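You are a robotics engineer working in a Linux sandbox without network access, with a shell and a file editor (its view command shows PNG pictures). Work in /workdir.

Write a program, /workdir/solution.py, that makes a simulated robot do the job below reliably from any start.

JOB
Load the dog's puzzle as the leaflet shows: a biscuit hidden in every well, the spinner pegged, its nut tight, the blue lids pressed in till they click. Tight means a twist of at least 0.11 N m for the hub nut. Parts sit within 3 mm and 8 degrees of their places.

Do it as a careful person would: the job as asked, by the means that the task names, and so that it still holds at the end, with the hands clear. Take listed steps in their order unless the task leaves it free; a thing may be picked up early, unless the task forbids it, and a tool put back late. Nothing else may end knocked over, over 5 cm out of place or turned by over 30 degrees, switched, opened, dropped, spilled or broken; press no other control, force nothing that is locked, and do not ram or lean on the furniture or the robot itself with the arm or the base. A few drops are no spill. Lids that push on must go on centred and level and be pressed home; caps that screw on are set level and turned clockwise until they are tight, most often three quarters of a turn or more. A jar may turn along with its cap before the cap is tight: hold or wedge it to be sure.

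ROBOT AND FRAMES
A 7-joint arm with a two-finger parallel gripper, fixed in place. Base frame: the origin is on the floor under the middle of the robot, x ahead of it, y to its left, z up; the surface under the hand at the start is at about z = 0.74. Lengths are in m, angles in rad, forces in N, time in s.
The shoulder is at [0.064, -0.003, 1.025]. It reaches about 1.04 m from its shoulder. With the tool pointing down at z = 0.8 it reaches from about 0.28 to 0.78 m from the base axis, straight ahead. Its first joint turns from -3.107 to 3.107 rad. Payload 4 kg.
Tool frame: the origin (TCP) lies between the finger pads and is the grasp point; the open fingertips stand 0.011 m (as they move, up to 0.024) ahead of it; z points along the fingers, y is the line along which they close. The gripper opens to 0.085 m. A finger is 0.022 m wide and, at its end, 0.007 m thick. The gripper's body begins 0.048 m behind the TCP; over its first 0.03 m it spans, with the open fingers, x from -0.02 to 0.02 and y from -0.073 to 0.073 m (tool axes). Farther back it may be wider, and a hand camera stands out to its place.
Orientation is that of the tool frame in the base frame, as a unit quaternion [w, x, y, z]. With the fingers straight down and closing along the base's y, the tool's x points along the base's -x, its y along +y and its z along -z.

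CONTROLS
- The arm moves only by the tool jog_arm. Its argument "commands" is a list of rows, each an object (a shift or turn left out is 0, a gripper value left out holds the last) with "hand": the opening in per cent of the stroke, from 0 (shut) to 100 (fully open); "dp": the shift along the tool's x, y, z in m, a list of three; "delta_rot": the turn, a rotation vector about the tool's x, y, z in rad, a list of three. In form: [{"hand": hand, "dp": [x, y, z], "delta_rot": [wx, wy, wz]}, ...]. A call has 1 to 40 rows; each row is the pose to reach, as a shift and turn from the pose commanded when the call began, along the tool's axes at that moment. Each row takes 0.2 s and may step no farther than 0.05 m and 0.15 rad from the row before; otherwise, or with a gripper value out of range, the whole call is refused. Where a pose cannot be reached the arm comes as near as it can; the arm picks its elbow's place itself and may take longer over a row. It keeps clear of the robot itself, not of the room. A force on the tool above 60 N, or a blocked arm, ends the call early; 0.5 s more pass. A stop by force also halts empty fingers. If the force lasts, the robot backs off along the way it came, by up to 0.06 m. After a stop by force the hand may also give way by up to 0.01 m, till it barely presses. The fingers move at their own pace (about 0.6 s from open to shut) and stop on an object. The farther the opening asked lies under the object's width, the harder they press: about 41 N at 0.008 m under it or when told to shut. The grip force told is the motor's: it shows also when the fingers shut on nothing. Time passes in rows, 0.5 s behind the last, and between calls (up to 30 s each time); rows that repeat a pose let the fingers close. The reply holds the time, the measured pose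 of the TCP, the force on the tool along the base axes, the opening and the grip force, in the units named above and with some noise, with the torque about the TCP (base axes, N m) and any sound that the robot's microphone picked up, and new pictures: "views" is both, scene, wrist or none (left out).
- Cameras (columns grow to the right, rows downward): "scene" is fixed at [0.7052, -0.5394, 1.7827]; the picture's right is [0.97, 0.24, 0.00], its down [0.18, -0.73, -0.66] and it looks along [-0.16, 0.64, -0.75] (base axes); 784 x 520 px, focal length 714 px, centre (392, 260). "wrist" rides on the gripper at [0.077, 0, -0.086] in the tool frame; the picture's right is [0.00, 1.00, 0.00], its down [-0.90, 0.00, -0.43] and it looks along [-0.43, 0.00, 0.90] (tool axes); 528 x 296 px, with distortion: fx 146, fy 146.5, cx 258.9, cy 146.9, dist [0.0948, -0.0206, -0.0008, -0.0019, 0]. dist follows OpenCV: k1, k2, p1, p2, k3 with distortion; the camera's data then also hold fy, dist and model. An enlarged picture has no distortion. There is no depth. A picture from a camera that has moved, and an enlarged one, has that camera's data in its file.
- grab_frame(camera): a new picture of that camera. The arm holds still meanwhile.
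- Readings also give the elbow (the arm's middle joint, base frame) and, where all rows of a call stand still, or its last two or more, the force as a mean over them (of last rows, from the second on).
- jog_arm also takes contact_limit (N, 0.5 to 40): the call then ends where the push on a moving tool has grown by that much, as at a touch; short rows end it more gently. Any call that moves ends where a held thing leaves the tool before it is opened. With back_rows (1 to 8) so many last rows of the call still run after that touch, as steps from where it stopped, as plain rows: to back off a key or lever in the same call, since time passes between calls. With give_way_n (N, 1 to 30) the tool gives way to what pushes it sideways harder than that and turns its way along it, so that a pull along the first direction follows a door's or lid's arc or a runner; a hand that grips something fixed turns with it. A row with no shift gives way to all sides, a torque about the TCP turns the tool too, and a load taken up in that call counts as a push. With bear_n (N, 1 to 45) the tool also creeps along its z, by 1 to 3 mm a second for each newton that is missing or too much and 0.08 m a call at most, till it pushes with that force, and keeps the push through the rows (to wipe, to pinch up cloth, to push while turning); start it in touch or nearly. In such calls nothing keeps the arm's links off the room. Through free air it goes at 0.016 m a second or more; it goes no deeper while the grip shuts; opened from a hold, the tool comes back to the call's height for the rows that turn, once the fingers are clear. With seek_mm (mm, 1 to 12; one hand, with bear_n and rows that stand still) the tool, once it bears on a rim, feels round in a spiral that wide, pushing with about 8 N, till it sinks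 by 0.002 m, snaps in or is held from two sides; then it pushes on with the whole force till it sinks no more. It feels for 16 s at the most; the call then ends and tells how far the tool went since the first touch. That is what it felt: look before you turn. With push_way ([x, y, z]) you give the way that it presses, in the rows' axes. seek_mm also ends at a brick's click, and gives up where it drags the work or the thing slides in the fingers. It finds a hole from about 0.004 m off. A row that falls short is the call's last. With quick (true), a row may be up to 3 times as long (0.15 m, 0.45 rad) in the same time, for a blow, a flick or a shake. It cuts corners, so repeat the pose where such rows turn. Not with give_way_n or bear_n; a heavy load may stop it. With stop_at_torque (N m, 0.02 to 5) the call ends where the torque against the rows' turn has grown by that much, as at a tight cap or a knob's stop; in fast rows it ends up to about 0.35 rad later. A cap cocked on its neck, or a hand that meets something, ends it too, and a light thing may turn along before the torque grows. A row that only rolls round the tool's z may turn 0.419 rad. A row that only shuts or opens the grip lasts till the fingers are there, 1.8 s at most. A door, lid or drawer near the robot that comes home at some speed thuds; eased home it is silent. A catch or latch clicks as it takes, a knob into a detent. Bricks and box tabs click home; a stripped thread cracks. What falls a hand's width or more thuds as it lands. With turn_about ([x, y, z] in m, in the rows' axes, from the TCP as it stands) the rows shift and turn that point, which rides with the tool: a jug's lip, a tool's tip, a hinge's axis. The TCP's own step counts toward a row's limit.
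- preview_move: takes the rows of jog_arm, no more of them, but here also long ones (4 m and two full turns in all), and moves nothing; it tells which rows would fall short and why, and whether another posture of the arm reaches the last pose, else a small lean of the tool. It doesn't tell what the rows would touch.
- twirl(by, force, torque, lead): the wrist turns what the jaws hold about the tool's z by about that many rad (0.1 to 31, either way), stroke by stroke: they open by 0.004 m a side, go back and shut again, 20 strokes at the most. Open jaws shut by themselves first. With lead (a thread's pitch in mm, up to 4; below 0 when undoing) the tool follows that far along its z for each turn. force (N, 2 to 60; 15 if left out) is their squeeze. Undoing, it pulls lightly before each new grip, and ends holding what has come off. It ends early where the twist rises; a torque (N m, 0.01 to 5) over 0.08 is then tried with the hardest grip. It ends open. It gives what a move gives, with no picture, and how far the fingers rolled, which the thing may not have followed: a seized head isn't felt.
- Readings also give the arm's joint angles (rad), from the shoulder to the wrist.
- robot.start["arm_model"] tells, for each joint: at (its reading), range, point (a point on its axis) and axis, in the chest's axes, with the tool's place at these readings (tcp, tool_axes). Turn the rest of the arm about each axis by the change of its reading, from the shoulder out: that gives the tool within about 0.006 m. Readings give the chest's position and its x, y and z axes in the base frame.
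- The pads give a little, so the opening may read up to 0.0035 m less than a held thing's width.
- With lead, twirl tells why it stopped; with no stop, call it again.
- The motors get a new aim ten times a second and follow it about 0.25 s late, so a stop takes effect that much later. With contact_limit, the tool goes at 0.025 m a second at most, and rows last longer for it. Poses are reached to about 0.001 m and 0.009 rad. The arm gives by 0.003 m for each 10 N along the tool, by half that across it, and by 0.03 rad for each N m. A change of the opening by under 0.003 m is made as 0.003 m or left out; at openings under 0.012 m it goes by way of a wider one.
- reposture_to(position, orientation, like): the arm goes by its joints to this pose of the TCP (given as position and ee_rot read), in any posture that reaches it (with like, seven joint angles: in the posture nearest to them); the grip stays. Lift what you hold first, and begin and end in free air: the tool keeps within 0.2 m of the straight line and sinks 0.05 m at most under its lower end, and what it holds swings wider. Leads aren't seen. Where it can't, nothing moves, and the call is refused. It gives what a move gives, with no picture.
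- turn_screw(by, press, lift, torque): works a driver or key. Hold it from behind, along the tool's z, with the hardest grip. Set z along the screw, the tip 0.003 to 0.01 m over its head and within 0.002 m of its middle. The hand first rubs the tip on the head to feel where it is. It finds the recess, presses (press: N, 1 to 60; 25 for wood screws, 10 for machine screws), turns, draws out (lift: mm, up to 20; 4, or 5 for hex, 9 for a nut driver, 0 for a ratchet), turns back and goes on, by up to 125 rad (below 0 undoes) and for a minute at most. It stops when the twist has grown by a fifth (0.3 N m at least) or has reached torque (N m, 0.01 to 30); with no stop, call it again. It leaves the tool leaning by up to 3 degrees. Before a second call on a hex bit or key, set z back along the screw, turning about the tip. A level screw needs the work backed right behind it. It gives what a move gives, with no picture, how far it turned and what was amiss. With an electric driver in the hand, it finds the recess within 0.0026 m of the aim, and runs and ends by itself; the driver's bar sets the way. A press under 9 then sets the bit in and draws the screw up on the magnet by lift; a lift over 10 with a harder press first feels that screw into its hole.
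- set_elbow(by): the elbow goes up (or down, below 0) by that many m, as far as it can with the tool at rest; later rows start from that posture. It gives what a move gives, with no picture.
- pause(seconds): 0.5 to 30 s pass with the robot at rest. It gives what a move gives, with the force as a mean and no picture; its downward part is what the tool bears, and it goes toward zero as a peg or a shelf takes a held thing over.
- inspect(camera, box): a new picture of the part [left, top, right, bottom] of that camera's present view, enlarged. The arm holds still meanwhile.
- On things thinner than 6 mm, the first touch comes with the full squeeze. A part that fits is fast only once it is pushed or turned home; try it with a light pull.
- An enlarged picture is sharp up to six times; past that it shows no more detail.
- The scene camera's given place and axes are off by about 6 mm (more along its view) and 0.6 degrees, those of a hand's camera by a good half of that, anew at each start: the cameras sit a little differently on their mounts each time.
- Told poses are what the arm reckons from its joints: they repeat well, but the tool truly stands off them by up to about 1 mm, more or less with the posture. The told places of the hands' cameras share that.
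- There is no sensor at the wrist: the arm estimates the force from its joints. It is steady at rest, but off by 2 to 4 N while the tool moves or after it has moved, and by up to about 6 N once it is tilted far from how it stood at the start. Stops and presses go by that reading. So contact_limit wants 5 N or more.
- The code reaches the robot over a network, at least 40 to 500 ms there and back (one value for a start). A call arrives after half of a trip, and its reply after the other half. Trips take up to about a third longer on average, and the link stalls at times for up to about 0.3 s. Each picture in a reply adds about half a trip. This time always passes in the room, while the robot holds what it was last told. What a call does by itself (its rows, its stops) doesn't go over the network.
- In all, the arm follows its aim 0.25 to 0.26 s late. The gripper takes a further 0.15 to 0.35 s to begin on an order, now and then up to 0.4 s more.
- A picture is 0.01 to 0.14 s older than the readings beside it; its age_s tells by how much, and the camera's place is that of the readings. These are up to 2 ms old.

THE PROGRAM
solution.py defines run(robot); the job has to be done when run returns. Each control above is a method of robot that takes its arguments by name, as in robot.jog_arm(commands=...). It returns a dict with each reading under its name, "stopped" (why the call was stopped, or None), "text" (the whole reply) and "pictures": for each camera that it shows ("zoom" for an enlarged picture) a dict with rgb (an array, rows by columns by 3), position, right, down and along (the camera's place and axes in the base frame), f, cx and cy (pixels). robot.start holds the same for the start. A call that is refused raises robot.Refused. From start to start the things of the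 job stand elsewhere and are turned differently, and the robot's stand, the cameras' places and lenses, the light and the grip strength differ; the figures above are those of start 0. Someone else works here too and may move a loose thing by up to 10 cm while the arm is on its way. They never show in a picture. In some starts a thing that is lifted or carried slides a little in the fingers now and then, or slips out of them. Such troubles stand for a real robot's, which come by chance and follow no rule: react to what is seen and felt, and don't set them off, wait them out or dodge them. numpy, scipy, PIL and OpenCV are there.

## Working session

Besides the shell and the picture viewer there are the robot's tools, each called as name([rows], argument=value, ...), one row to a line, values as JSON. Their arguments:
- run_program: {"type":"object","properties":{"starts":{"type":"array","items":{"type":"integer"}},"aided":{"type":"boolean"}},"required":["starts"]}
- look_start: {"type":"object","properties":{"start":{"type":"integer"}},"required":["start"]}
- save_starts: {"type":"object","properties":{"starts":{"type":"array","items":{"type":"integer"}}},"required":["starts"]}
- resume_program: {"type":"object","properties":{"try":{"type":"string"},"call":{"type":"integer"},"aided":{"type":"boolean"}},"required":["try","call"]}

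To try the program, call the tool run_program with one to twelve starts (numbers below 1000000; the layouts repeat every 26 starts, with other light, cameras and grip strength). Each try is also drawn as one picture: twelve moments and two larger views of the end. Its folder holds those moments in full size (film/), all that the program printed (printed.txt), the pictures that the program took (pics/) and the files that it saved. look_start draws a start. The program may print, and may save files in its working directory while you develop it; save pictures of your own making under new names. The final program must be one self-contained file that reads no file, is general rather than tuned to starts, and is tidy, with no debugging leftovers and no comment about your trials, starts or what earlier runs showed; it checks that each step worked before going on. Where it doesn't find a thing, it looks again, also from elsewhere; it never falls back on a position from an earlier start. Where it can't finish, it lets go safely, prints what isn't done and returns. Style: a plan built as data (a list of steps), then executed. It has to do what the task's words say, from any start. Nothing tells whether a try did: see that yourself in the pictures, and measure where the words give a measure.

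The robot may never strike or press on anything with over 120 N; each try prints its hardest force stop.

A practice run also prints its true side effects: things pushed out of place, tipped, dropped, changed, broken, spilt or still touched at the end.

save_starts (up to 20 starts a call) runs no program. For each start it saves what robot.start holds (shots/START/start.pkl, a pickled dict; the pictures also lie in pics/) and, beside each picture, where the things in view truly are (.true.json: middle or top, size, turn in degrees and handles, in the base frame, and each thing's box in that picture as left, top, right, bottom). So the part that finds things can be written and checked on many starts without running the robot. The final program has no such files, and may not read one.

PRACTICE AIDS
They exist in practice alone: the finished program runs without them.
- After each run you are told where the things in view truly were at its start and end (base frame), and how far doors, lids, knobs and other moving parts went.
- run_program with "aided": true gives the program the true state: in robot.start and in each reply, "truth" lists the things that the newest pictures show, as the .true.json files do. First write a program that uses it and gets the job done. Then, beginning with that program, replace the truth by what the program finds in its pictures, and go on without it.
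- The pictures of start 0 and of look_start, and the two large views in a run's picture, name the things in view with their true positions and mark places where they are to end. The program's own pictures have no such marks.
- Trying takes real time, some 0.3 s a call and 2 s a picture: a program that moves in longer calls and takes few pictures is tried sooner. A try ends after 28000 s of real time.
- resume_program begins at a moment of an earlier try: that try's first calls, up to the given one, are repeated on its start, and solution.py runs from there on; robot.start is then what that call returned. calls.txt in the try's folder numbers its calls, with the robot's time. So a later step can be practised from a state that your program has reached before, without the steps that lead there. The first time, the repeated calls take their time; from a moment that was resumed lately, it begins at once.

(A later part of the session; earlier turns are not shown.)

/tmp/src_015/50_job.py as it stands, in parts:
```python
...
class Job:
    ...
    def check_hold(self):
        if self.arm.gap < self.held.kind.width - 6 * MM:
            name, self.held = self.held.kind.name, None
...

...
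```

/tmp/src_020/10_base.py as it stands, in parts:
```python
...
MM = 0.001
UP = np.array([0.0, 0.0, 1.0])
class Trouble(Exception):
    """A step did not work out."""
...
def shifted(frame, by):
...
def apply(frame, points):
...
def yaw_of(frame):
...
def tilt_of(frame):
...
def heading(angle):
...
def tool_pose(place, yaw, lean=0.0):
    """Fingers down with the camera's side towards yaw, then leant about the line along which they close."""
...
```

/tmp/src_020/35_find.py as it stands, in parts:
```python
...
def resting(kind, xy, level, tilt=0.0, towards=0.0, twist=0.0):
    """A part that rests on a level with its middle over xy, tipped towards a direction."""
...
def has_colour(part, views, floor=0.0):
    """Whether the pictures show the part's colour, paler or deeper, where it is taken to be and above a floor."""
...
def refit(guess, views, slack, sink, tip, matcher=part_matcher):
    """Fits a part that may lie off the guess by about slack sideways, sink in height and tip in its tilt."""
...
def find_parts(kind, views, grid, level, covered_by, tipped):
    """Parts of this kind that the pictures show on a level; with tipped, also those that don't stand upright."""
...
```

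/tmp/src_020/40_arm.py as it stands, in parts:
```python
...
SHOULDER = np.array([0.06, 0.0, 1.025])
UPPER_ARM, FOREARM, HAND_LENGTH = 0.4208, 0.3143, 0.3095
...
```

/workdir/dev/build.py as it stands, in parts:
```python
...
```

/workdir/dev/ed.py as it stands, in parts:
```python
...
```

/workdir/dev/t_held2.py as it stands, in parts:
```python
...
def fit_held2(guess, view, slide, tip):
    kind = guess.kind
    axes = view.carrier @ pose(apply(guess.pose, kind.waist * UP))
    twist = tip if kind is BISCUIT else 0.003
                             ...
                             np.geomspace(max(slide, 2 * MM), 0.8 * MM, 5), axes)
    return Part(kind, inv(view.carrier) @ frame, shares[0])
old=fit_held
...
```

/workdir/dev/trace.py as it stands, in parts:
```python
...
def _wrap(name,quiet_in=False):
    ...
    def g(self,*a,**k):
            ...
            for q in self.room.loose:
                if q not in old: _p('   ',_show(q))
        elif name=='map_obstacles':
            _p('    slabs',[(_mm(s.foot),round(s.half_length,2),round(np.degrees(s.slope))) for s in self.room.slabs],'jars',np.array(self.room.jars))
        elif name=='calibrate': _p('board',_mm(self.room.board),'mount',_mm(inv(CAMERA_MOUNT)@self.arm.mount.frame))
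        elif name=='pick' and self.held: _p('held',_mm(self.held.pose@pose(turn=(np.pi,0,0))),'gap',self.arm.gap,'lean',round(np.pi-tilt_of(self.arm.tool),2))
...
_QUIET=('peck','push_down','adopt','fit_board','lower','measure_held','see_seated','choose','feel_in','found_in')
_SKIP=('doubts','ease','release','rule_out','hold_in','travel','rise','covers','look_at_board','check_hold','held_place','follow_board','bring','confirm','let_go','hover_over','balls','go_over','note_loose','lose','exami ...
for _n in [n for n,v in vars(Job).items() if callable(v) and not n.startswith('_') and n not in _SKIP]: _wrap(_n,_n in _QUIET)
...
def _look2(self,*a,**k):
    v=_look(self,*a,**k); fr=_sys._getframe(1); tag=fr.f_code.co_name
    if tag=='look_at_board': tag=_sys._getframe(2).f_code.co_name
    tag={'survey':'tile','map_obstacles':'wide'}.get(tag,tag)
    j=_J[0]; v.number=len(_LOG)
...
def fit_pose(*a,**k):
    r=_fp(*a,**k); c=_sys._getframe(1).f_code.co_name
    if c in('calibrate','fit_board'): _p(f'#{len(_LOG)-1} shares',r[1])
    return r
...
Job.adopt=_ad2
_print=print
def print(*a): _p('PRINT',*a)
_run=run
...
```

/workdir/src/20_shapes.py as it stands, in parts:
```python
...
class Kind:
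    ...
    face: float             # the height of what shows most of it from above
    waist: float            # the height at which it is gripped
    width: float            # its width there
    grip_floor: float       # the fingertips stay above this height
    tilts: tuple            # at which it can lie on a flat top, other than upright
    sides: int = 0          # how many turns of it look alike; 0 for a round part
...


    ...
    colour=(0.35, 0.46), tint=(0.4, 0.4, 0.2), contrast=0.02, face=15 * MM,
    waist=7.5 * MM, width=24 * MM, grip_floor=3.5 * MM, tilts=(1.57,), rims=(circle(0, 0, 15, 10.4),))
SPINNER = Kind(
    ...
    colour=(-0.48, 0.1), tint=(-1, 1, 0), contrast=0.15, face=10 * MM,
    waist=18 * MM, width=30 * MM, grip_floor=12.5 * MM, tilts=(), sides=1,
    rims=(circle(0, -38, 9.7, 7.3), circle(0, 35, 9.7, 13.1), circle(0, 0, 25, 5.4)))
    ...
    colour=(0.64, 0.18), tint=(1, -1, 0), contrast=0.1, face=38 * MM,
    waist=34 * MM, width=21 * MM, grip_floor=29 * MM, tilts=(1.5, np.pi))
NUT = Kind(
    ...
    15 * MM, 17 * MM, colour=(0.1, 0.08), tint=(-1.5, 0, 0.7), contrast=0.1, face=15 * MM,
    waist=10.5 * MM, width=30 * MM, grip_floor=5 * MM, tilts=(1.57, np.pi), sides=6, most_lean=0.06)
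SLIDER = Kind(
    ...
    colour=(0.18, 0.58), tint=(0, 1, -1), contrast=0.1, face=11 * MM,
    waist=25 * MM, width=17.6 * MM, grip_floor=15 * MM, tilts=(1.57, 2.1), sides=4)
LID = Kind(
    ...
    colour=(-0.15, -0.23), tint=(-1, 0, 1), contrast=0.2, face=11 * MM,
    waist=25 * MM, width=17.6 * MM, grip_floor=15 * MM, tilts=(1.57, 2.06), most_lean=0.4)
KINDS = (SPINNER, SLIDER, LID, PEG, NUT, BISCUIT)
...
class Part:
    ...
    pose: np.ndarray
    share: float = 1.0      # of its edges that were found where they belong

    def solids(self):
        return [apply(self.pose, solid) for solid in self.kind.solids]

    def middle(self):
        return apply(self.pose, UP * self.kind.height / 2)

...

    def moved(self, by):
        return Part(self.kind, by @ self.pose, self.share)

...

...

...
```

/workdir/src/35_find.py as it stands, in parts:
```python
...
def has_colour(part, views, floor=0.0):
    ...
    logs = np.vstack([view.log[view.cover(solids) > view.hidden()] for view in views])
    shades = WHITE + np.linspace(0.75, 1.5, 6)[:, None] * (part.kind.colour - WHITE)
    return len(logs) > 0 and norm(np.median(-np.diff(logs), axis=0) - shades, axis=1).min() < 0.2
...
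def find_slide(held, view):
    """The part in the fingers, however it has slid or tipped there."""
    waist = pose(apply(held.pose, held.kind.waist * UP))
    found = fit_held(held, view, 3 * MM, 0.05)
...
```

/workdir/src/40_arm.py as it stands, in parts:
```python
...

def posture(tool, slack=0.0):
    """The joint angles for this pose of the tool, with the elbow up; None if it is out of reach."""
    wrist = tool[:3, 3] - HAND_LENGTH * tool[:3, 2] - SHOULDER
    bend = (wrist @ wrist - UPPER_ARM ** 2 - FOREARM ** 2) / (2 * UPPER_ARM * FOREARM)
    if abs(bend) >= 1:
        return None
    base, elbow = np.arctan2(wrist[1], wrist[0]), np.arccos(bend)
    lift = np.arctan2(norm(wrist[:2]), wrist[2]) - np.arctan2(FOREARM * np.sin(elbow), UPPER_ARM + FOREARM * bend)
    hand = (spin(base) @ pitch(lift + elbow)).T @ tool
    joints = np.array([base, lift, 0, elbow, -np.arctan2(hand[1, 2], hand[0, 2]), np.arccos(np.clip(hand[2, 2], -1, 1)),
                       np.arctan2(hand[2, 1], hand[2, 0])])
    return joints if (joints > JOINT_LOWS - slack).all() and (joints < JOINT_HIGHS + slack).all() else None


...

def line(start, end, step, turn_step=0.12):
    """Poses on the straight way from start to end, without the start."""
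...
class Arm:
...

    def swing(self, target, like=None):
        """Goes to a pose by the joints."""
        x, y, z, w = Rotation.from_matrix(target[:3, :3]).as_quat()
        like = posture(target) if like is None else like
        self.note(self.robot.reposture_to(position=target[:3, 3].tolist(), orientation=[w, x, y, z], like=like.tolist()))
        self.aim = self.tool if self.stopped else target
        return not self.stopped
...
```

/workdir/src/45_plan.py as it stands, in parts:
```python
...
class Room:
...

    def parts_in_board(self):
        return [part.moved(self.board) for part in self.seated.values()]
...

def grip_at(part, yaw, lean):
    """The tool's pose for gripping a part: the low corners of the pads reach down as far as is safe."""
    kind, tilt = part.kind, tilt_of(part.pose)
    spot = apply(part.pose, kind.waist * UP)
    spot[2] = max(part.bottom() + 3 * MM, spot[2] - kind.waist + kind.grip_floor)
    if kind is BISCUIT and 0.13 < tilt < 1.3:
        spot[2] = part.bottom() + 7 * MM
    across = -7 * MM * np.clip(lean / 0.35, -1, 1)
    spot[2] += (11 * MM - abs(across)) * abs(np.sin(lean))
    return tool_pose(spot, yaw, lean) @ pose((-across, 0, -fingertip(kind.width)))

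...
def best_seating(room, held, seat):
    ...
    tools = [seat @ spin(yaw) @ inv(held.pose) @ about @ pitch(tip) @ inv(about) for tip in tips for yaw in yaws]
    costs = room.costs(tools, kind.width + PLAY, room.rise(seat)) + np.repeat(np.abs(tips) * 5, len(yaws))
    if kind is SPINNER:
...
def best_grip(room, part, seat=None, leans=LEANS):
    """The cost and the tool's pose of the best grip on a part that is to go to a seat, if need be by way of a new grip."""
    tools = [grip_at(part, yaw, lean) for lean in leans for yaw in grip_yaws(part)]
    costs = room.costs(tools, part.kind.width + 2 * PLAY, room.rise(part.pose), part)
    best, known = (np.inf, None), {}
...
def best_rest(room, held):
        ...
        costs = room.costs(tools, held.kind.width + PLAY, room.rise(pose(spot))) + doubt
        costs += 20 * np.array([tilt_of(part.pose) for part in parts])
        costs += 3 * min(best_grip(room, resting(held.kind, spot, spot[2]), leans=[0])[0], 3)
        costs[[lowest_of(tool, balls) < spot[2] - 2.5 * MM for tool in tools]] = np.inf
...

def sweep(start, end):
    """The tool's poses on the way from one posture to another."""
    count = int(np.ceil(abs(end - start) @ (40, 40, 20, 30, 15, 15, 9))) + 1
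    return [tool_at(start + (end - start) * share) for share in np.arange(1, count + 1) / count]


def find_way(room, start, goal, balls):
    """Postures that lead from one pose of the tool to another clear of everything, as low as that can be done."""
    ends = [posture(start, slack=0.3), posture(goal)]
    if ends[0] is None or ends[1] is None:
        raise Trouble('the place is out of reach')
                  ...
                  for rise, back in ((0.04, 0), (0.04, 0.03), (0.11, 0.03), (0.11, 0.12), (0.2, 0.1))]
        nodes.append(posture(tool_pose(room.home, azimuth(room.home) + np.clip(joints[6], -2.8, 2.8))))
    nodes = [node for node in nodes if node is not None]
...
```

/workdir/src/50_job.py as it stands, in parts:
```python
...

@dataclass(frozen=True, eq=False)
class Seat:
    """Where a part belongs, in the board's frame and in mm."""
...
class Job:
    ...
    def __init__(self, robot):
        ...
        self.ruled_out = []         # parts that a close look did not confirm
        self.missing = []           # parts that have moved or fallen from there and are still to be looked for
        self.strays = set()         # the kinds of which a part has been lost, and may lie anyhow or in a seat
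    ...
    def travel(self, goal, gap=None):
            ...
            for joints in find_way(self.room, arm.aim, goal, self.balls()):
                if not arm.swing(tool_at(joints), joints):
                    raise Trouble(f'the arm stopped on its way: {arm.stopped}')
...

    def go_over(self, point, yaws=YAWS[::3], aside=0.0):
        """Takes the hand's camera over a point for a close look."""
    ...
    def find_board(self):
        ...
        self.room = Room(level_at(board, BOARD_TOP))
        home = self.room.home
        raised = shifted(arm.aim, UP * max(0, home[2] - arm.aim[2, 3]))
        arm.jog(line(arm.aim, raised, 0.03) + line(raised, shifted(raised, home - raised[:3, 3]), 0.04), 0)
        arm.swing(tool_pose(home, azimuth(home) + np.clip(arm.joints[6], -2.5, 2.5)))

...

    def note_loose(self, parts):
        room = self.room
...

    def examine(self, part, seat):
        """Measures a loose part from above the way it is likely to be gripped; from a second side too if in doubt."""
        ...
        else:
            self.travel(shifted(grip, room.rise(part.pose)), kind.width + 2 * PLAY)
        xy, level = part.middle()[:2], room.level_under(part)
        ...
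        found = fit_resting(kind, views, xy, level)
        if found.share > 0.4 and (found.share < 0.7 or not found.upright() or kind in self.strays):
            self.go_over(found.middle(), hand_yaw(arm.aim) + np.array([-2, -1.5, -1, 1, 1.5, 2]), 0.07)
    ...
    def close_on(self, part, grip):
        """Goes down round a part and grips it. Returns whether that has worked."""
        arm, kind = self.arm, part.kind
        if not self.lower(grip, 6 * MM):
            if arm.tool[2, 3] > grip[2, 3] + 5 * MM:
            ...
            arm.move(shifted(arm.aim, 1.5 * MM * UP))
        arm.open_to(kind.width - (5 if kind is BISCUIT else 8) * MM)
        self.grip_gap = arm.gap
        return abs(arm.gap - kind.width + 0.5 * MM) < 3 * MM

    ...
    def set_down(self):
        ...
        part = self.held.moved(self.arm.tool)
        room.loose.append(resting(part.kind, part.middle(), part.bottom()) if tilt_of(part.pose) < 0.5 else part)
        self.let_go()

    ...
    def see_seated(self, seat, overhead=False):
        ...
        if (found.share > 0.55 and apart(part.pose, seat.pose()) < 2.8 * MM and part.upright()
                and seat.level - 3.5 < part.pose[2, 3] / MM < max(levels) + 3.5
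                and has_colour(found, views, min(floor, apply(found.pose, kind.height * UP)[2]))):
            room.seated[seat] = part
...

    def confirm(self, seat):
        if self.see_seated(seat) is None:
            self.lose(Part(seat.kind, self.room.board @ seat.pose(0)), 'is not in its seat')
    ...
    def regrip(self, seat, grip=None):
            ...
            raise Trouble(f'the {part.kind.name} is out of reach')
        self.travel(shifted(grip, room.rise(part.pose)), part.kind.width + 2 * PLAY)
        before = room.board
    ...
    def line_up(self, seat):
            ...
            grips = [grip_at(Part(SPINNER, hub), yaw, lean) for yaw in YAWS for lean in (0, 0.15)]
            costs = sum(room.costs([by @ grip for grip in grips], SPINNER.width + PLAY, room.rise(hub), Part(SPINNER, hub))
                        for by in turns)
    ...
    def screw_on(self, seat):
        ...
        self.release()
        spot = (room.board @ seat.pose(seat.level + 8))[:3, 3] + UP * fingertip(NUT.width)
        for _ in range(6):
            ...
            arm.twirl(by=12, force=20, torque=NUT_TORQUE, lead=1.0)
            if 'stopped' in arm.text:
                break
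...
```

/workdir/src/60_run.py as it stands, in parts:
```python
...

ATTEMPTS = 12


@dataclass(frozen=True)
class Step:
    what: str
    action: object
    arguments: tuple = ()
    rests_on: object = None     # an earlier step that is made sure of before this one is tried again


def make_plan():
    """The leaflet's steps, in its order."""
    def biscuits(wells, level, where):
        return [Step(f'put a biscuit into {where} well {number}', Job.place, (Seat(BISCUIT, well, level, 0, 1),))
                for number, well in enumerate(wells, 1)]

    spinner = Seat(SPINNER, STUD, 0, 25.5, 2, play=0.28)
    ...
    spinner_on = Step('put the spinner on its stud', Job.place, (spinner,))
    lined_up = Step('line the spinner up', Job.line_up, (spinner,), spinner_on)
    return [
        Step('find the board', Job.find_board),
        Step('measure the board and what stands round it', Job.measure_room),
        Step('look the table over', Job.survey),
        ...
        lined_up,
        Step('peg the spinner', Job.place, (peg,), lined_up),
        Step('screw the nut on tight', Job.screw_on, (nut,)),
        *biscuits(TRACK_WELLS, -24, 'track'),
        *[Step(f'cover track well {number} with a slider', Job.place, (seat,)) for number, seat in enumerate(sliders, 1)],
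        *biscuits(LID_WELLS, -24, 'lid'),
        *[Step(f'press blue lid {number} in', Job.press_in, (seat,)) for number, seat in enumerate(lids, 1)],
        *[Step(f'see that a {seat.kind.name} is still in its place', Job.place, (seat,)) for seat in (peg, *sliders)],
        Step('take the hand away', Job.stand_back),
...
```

```bash
cd /workdir && cat > /tmp/e3.py <<'EOF'
exec(open('dev/ed.py').read())
# handles
sub('S','''@dataclass(frozen=True, eq=False)
class Kind:''','''@dataclass(frozen=True)
class Handle:
    """Where the fingers take a part."""
    waist: float            # the height along its axis
    width: float            # its width there
    reach: float            # how far below that point the fingertips go


def handle(*millimetres):
    return Handle(*np.array(millimetres) * MM)


@dataclass(frozen=True, eq=False)
class Kind:''')
sub('S','''    waist: float            # the height at which it is gripped
    width: float            # its width there
    grip_floor: float       # the fingertips stay above this height
''','''    standing: Handle
    lying: Handle           # for a part that has tipped over
''')
sub('S',"waist=7.5 * MM, width=24 * MM, grip_floor=3.5 * MM,","standing=handle(7.5, 24, 4), lying=handle(7.5, 24, 4),")
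sub('S',"waist=18 * MM, width=30 * MM, grip_floor=12.5 * MM,","standing=handle(18, 30, 5.5), lying=handle(18, 30, 5.5),")
sub('S',"waist=34 * MM, width=21 * MM, grip_floor=29 * MM,","standing=handle(34, 21, 5), lying=handle(34, 21, 10),")
sub('S',"waist=10.5 * MM, width=30 * MM, grip_floor=5 * MM,","standing=handle(10.5, 29.5, 5.5), lying=handle(10.5, 29.5, 10),")
sub('S',"waist=25 * MM, width=17.6 * MM, grip_floor=15 * MM, tilts=(1.57, 2.1)","standing=handle(25, 17.6, 10), lying=handle(5.5, 39.4, 10), tilts=(1.57, 2.06)")
sub('S',"waist=25 * MM, width=17.6 * MM, grip_floor=15 * MM, tilts=(1.57, 2.06)","standing=handle(25, 17.6, 10), lying=handle(5.5, 37.5, 10), tilts=(1.57, 2.06)")
sub('S','''    share: float = 1.0      # of its edges that were found where they belong

''','''    share: float = 1.0      # of its edges that were found where they belong
    handle: Handle = None

    def __post_init__(self):
        self.handle = self.handle or (self.kind.lying if tilt_of(self.pose) > 1.3 else self.kind.standing)

''')
sub('S',"return Part(self.kind, by @ self.pose, self.share)","return Part(self.kind, by @ self.pose, self.share, self.handle)")
sub('F',"pose(apply(guess.pose, kind.waist * UP))","pose(apply(guess.pose, guess.handle.waist * UP))")
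sub('F',"return Part(kind, inv(view.carrier) @ frame, shares[0])","return Part(kind, inv(view.carrier) @ frame, shares[0], guess.handle)")
sub('F',"held.kind.waist","held.handle.waist")
sub('F',"np.linspace(0.75, 1.5, 6)","np.linspace(0.75, 2, 11)")
sub('P','''def grip_at(part, yaw, lean):
    """The tool's pose for gripping a part: the low corners of the pads reach down as far as is safe."""
    kind, tilt = part.kind, tilt_of(part.pose)
    spot = apply(part.pose, kind.waist * UP)
    spot[2] = max(part.bottom() + 3 * MM, spot[2] - kind.waist + kind.grip_floor)
    if kind is BISCUIT and 0.13 < tilt < 1.3:
        spot[2] = part.bottom() + 7 * MM
''','''def grip_at(part, yaw, lean, floor=0.0):
    """The tool's pose for gripping a part: the low corners of the pads reach down as far as is safe."""
    spot = apply(part.pose, part.handle.waist * UP)
    lowest = part.bottom() + (7 if part.kind is BISCUIT and not part.upright() else 3) * MM
    spot[2] = max(spot[2] - part.handle.reach, lowest, floor + 2.1 * MM)
''')
sub('P',"-fingertip(kind.width)))","-fingertip(part.handle.width)))")
sub('P',"room.costs(tools, kind.width + PLAY, room.rise(seat))","room.costs(tools, held.handle.width + PLAY, room.rise(seat))")
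sub('P',"""    tools = [grip_at(part, yaw, lean) for lean in leans for yaw in grip_yaws(part)]
    costs = room.costs(tools, part.kind.width + 2 * PLAY,""","""    floor = room.board[2, 3] if room.on_board(part) else room.table
    tools = [grip_at(part, yaw, lean, floor) for lean in leans for yaw in grip_yaws(part)]
    costs = room.costs(tools, part.handle.width + 2 * PLAY,""")
sub('P',"held.kind.width","held.handle.width",2)
sub('P','''        costs += 20 * np.array([tilt_of(part.pose) for part in parts])
''','''        costs += [tilt_of(part.pose) * 20 + abs(part.pose[:3, 2] @ heading(azimuth(spot))) * 2 for part in parts]
''')
sub('J',"self.travel(shifted(grip, room.rise(part.pose)), kind.width + 2 * PLAY)","self.travel_over(part, grip)",2)
sub('J',"self.travel(shifted(grip, room.rise(part.pose)), part.kind.width + 2 * PLAY)","self.travel_over(part, grip)")
sub('J','''    def go_over(self, point''','''    def travel_over(self, part, grip):
        self.travel(shifted(grip, self.room.rise(part.pose)), part.handle.width + 2 * PLAY)

    def go_over(self, point''')
sub('J','''        arm, kind = self.arm, part.kind
        if not self.lower(grip, 6 * MM):''','''        arm, width = self.arm, part.handle.width
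        if not self.lower(grip, 6 * MM):''')
sub('J',"arm.open_to(kind.width - (5 if kind is BISCUIT else 8) * MM)","arm.open_to(width - (5 if part.kind is BISCUIT else 8) * MM)")
sub('J',"abs(arm.gap - kind.width + 0.5 * MM)","abs(arm.gap - width + 0.5 * MM)")
sub('J',"SPINNER.width","SPINNER.standing.width")
sub('J',"NUT.width","NUT.standing.width")
sub('J',"if 'stopped' in arm.text:","if arm.stopped:")
# postures and swings
sub('A','''def posture(tool, slack=0.0):
    """The joint angles for this pose of the tool, with the elbow up; None if it is out of reach."""
    wrist = tool[:3, 3] - HAND_LENGTH * tool[:3, 2] - SHOULDER
    bend = (wrist @ wrist - UPPER_ARM ** 2 - FOREARM ** 2) / (2 * UPPER_ARM * FOREARM)
    if abs(bend) >= 1:
        return None
''','''def joints_for(tool):
    """The joint angles for this pose of the tool, with the elbow up."""
    wrist = tool[:3, 3] - HAND_LENGTH * tool[:3, 2] - SHOULDER
    bend = np.clip((wrist @ wrist - UPPER_ARM ** 2 - FOREARM ** 2) / (2 * UPPER_ARM * FOREARM), -1, 1)
''')
sub('A','''    joints = np.array([base, lift, 0, elbow, -np.arctan2(hand[1, 2], hand[0, 2]), np.arccos(np.clip(hand[2, 2], -1, 1)),
                       np.arctan2(hand[2, 1], hand[2, 0])])
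    return joints if (joints > JOINT_LOWS - slack).all() and (joints < JOINT_HIGHS + slack).all() else None
''','''    return np.array([base, lift, 0, elbow, -np.arctan2(hand[1, 2], hand[0, 2]), tilt_of(hand), np.arctan2(hand[2, 1], hand[2, 0])])


def posture(tool):
    """The like, or None if the pose is out of reach."""
    joints = joints_for(tool)
    return joints if (joints > JOINT_LOWS).all() and (joints < JOINT_HIGHS).all() else None
''')
sweep='''def sweep(start, end):
    """The tool's poses on the way from one posture to another."""
    count = int(np.ceil(abs(end - start) @ (40, 40, 20, 30, 15, 15, 9))) + 1
    return [tool_at(start + (end - start) * share) for share in np.arange(1, count + 1) / count]


'''
sub('P',sweep,'')
sub('A','def line(start, end',sweep+'def line(start, end')
sub('A','''    def swing(self, target, like=None):
        """Goes to a pose by the joints."""
        x, y, z, w = Rotation.from_matrix(target[:3, :3]).as_quat()
        like = posture(target) if like is None else like
        self.note(self.robot.reposture_to(position=target[:3, 3].tolist(), orientation=[w, x, y, z], like=like.tolist()))
''','''    def swing(self, joints):
        """Goes to a posture by the joints, or else along the way that the tool takes then. Returns whether it got there."""
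        target = tool_at(joints)
        x, y, z, w = Rotation.from_matrix(target[:3, :3]).as_quat()
        try:
            self.note(self.robot.reposture_to(position=target[:3, 3].tolist(), orientation=[w, x, y, z], like=joints.tolist()))
        except self.robot.Refused:
            return self.jog(sweep(joints_for(self.aim), joints))
''')
sub('J',"arm.swing(tool_at(joints), joints)","arm.swing(joints)")
sub('J',"arm.swing(tool_pose(home, azimuth(home) + np.clip(arm.joints[6], -2.5, 2.5)))","arm.swing(joints_for(self.room.at_home(arm.joints)))")
sub('J','''        home = self.room.home
        self.travel(tool_pose(home, azimuth(home) + np.clip(self.arm.joints[6], -2.5, 2.5)))
''','''        self.travel(self.room.at_home(self.arm.joints))
''')
sub('P',"nodes.append(posture(tool_pose(room.home, azimuth(room.home) + np.clip(joints[6], -2.8, 2.8))))","nodes.append(posture(room.at_home(joints)))")
sub('P','''    def parts_in_board(self):''','''    def at_home(self, joints):
        """The tool's pose at the place in free air, with the wrist rolled much as in this posture."""
        return tool_pose(self.home, azimuth(self.home) + np.clip(joints[6], -2.7, 2.7))

    def parts_in_board(self):''')
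sub('P','''    ends = [posture(start, slack=0.3), posture(goal)]
    if ends[0] is None or ends[1] is None:''','''    ends = [joints_for(start), posture(goal)]
    if ends[1] is None:''')
# searching
s=open('src/50_job.py').read()
a=s.index('    def note_loose(self'); b=s.index('    def examine(self')
new='''    def least_share(self, part):
        """How well a part has to fit to count as seen: a biscuit is faint on the table, and a well looks rather like one."""
        if part.kind is not BISCUIT:
            return 0.6
        return 0.68 if self.room.on_board(part) else 0.45

    def note_loose(self, kind, views, grid, tipped):
        """Notes the parts that these pictures show on the table, and on the board if one may have fallen there."""
        room = self.room
        parts = find_parts(kind, views, grid, room.table, room.big_solids() + self.covers(), tipped)
        for x, level, half in BOARD_LEVELS if kind in self.strays else ():
            middle = apply(room.board, (x, 0, level))
            parts += [part for part in find_parts(kind, views, Grid(middle, half + kind.radius + 0.01, 2 * MM), middle[2], [], True)
                      if room.on_board(part) and norm((part.middle() - middle)[:2]) < half and part.share > self.least_share(part)]
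        for part in sorted(parts, key=lambda part: -part.share):
            known = any(part.is_at(other) for other in room.loose + room.parts_in_board())
            if not known and (part.share > 0.75 or not self.doubts(part)):
                room.loose.append(part)

    def survey(self, kinds=KINDS):
        """Looks the table over, each time from other places."""
        arm, room = self.arm, self.room
        spots, height, turns, lean = SURVEYS[self.surveys % len(SURVEYS)]
        yaws = yaw_of(room.place) + np.pi / 2 + np.array(turns)
        tiles = []
        for spot in spots:
            self.travel(vantage(room, apply(room.place, (*spot, -BOARD_THICKNESS)), height, yaws, lean), 0)
            for u, v in ((-1, -1), (-1, 1), (1, -1), (1, 1)):
                rays = [(-0.04 * u, -0.04 * v - 0.35, 1), (1.08 * u, 0.6 * v - 0.35, 1)]
                tiles.append(arm.look(apply(arm.tool @ CAMERA_MOUNT, rays)))
        for kind in kinds:
            self.note_loose(kind, tiles, Grid(room.place[:3, 3], 0.56, 2 * MM), self.surveys > 0)
        self.surveys += 1

    def search_near(self, lost):
        """Looks from two sides for a part near where it was last known."""
        room, point, views = self.room, np.r_[lost.middle()[:2], self.room.table], []
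        for side in (1, -1):
            yaws = azimuth(point) + side * np.array([0.8, 1.4, 2.0])
            self.travel(vantage(room, point, 0.3, yaws, 0.15, 0.08), 0)
            views.append(self.arm.look(point + block((-0.16, 0.16), (-0.16, 0.16), [0])))
        if lost.kind in self.strays:
            self.follow_board()
        self.note_loose(lost.kind, views, Grid(point, 0.22, 2 * MM), True)

    def choose(self, kind, seat):
        """The loose part of this kind that is surest and easiest to bring to the seat, but first one on the board."""
        room = self.room
        while self.missing:
            self.search_near(self.missing.pop())
        if not any(part.kind is kind and self.doubts(part) < 2 for part in room.loose):
            self.survey([kind])
        parts = [part for part in room.loose if part.kind is kind]
        if not parts:
            self.ruled_out.clear()
            raise Trouble(f'no {kind.name} is to be seen')
        return min(parts, key=lambda part: min(best_grip(room, part, seat)[0], 30) + 30 * max(0, 0.65 - part.share)
                   + 20 * self.doubts(part) - 30 * room.on_board(part))

    def lose(self, part, why):
        """Gives up a part as fallen near there."""
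        self.missing.append(part)
        self.strays.add(part.kind)
        raise Trouble(f'the {part.kind.name} {why}')

    def rule_out(self, part, why):
        """Strikes a loose part off the list. It may have been moved, so it is looked for anew if it had been seen well."""
        self.room.loose.remove(part)
        if part.share > 0.55 and not self.doubts(part):
            self.missing.append(part)
        self.ruled_out.append(part)
        raise Trouble(f'the {part.kind.name} {why}')

    def adopt(self, part, found, views):
        """Puts a close measurement in the place of what was known of a loose part, if it shows that part."""
        newest, least = refit(found, views[-1:], 1 * MM, 0.1 * MM, 0.002), self.least_share(found)
        if found.share < least or newest.share < 0.85 * least or not has_colour(found, views[-1:]):
            self.rule_out(part, 'is not where it was seen')
        part.pose, part.share, part.handle = found.pose, found.share, found.handle

'''
open('src/50_job.py','w').write(s[:a]+new+s[b:])
sub('J',"if found.share > 0.4 and (","if found.share > 0.35 and (")
sub('J','''        room.loose.append(resting(part.kind, part.middle(), part.bottom()) if tilt_of(part.pose) < 0.5 else part)
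''','''        if tilt_of(part.pose) < 0.3:
            room.loose.append(resting(part.kind, part.middle(), part.bottom()))
        else:
            self.missing.append(part)
''')
sub('J',"# parts that have moved or fallen from there and are still to be looked for","# parts that have moved, fallen or toppled from there and are to be looked for")
sub('J','''                and seat.level - 3.5 < part.pose[2, 3] / MM < max(levels) + 3.5
''','''                and seat.level - 3.5 < part.pose[2, 3] / MM < max(levels) + (6 if kind is SLIDER else 3.5)
''')
sub('J','''    def confirm(self, seat):
        if self.see_seated(seat) is None:''','''    def confirm(self, seat, overhead=False):
        if self.see_seated(seat, overhead) is None:''')
sub('R',"ATTEMPTS = 12","ATTEMPTS = 16")
sub('R','''    lined_up = Step('line the spinner up', Job.line_up, (spinner,), spinner_on)
''','''    lined_up = Step('line the spinner up', Job.line_up, (spinner,), spinner_on)
    pegged = Step('peg the spinner', Job.place, (peg,), lined_up)
    covered = [Step(f'cover track well {number} with a slider', Job.place, (seat,)) for number, seat in enumerate(sliders, 1)]
''')
sub('R',"        Step('peg the spinner', Job.place, (peg,), lined_up),\n","        pegged,\n")
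sub('R',"        *[Step(f'cover track well {number} with a slider', Job.place, (seat,)) for number, seat in enumerate(sliders, 1)],\n","        *covered,\n")
sub('R',"*[Step(f'see that a {seat.kind.name} is still in its place', Job.place, (seat,)) for seat in (peg, *sliders)],",
 "*[Step(f'check again: {step.what}', Job.confirm, (*step.arguments, True), step) for step in (pegged, *covered)],")
EOF
python /tmp/e3.py && python dev/build.py && python -c "import solution" && grep -n "kind = \|kind, " src/50_job.py | head -20
```

```text
166:    def note_loose(self, kind, views, grid, tipped):
169:        parts = find_parts(kind, views, grid, room.table, room.big_solids() + self.covers(), tipped)
172:            parts += [part for part in find_parts(kind, views, Grid(middle, half + kind.radius + 0.01, 2 * MM), middle[2], [], True)
191:            self.note_loose(kind, tiles, Grid(room.place[:3, 3], 0.56, 2 * MM), self.surveys > 0)
203:        self.note_loose(lost.kind, views, Grid(point, 0.22, 2 * MM), True)
205:    def choose(self, kind, seat):
242:        arm, room, kind = self.arm, self.room, part.kind
250:        found = fit_resting(kind, views, xy, level)
254:            found = fit_resting(kind, views, found.middle()[:2], level)
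279:        arm, room, kind = self.arm, self.room, part.kind
333:            room.loose.append(resting(part.kind, part.middle(), part.bottom()))
435:                self.pick(self.choose(seat.kind, goal), goal)
443:                room.seated[seat] = Part(seat.kind, seat.pose())
452:        room, kind = self.room, seat.kind
457:        home = Part(kind, room.board @ seat.pose())
463:                         for turned in turns_of(Part(kind, room.board @ seat.pose(level)), views))
476:            self.lose(Part(seat.kind, self.room.board @ seat.pose(0)), 'is not in its seat')
```

```bash
cd /workdir && python - <<'EOF'
s=open('dev/trace.py').read()
s=s.replace("if tag=='look_at_board': tag=_sys._getframe(2).f_code.co_name\n    tag={'survey':'tile','map_obstacles':'wide'}.get(tag,tag)",
 "if tag=='look_at_board': tag=_sys._getframe(2).f_code.co_name; tag={'measure_room':'calibrate'}.get(tag,tag)\n    tag={'survey':'tile','measure_room':'wide'}.get(tag,tag)")
s=s.replace("elif name=='map_obstacles':","elif name=='measure_room':").replace("elif name=='calibrate': _p","elif name=='fit_camera': _p")
s=s.replace("_SKIP=('doubts',","_SKIP=('least_share','travel_over','doubts',")
s=s.replace("if c in('calibrate','fit_board')","if c in('fit_board',)")
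s=s.replace("_print=print\n","""_fm=fit_mount
def fit_mount(*a):
    r=_fm(*a); _p('mount shares',r[1]); return r
_ls=Job.lose
def _ls2(self,part,why): _p('lose',_show(part),why); return _ls(self,part,why)
Job.lose=_ls2
_print=print
""")
s=s.replace("_p('   ',_show(q))","_p('   ',_show(q),_true(q) if name!='survey' or self.surveys>1 else '')")
open('dev/trace.py','w').write(s)
open('dev/drops.py','w').write('''# practice only: lets one part of each kind fall, to try the recovery
_DROP={'biscuit':[1,4],'peg':[0],'nut':[0],'slider':[0],'blue lid':[1],'spinner':[0]}
_SEEN={}; _RNG=[None]
_hv=Job.set_in
def _hv2(self,seat):
    if _RNG[0] is None: _RNG[0]=np.random.default_rng(int(abs(self.room.board[0,3]*1e6)))
    rng=_RNG[0]; seats=_SEEN.setdefault(seat.kind.name,[]); arm,room=self.arm,self.room
    if seat not in seats:
        seats.append(seat)
        if len(seats)-1 in _DROP[seat.kind.name] and (seat.kind is not SPINNER or rng.random()<0.4):
            over=rng.random()<0.5
            if over:
                goal=room.board@seat.pose(seat.let_go); tool=shifted(best_seating(room,self.held,goal)[1],room.rise(goal))
                to=tool[:3,3]+(arm.aim[:3,3]-tool[:3,3])/norm(arm.aim[:3,3]-tool[:3,3])*rng.uniform(0,0.07)
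                tool=shifted(tool,to-tool[:3,3])
            else:
                tool=shifted(arm.aim,UP*0.03)
                if seat.kind is not SPINNER:
                    tools=[tool_pose(tool[:3,3],y,0.9) for y in YAWS]; c=room.costs(tools,0.05,0*UP)
                    if c.min()<np.inf: tool=tools[c.argmin()]
            with suppress(Trouble):
                self.travel(tool)
                _p('PRINT HOOK drops the',seat.kind.name,'over the board' if over else 'over the table')
                w=self.held.handle.width; arm.open_to(0.05); arm.open_to(w-0.008)
            self.check_hold()
    return _hv(self,seat)
Job.set_in=_hv2
''')
EOF
python dev/build.py dev/trace.py dev/drops.py && python -c "import solution"
```

```text
(no output)
```

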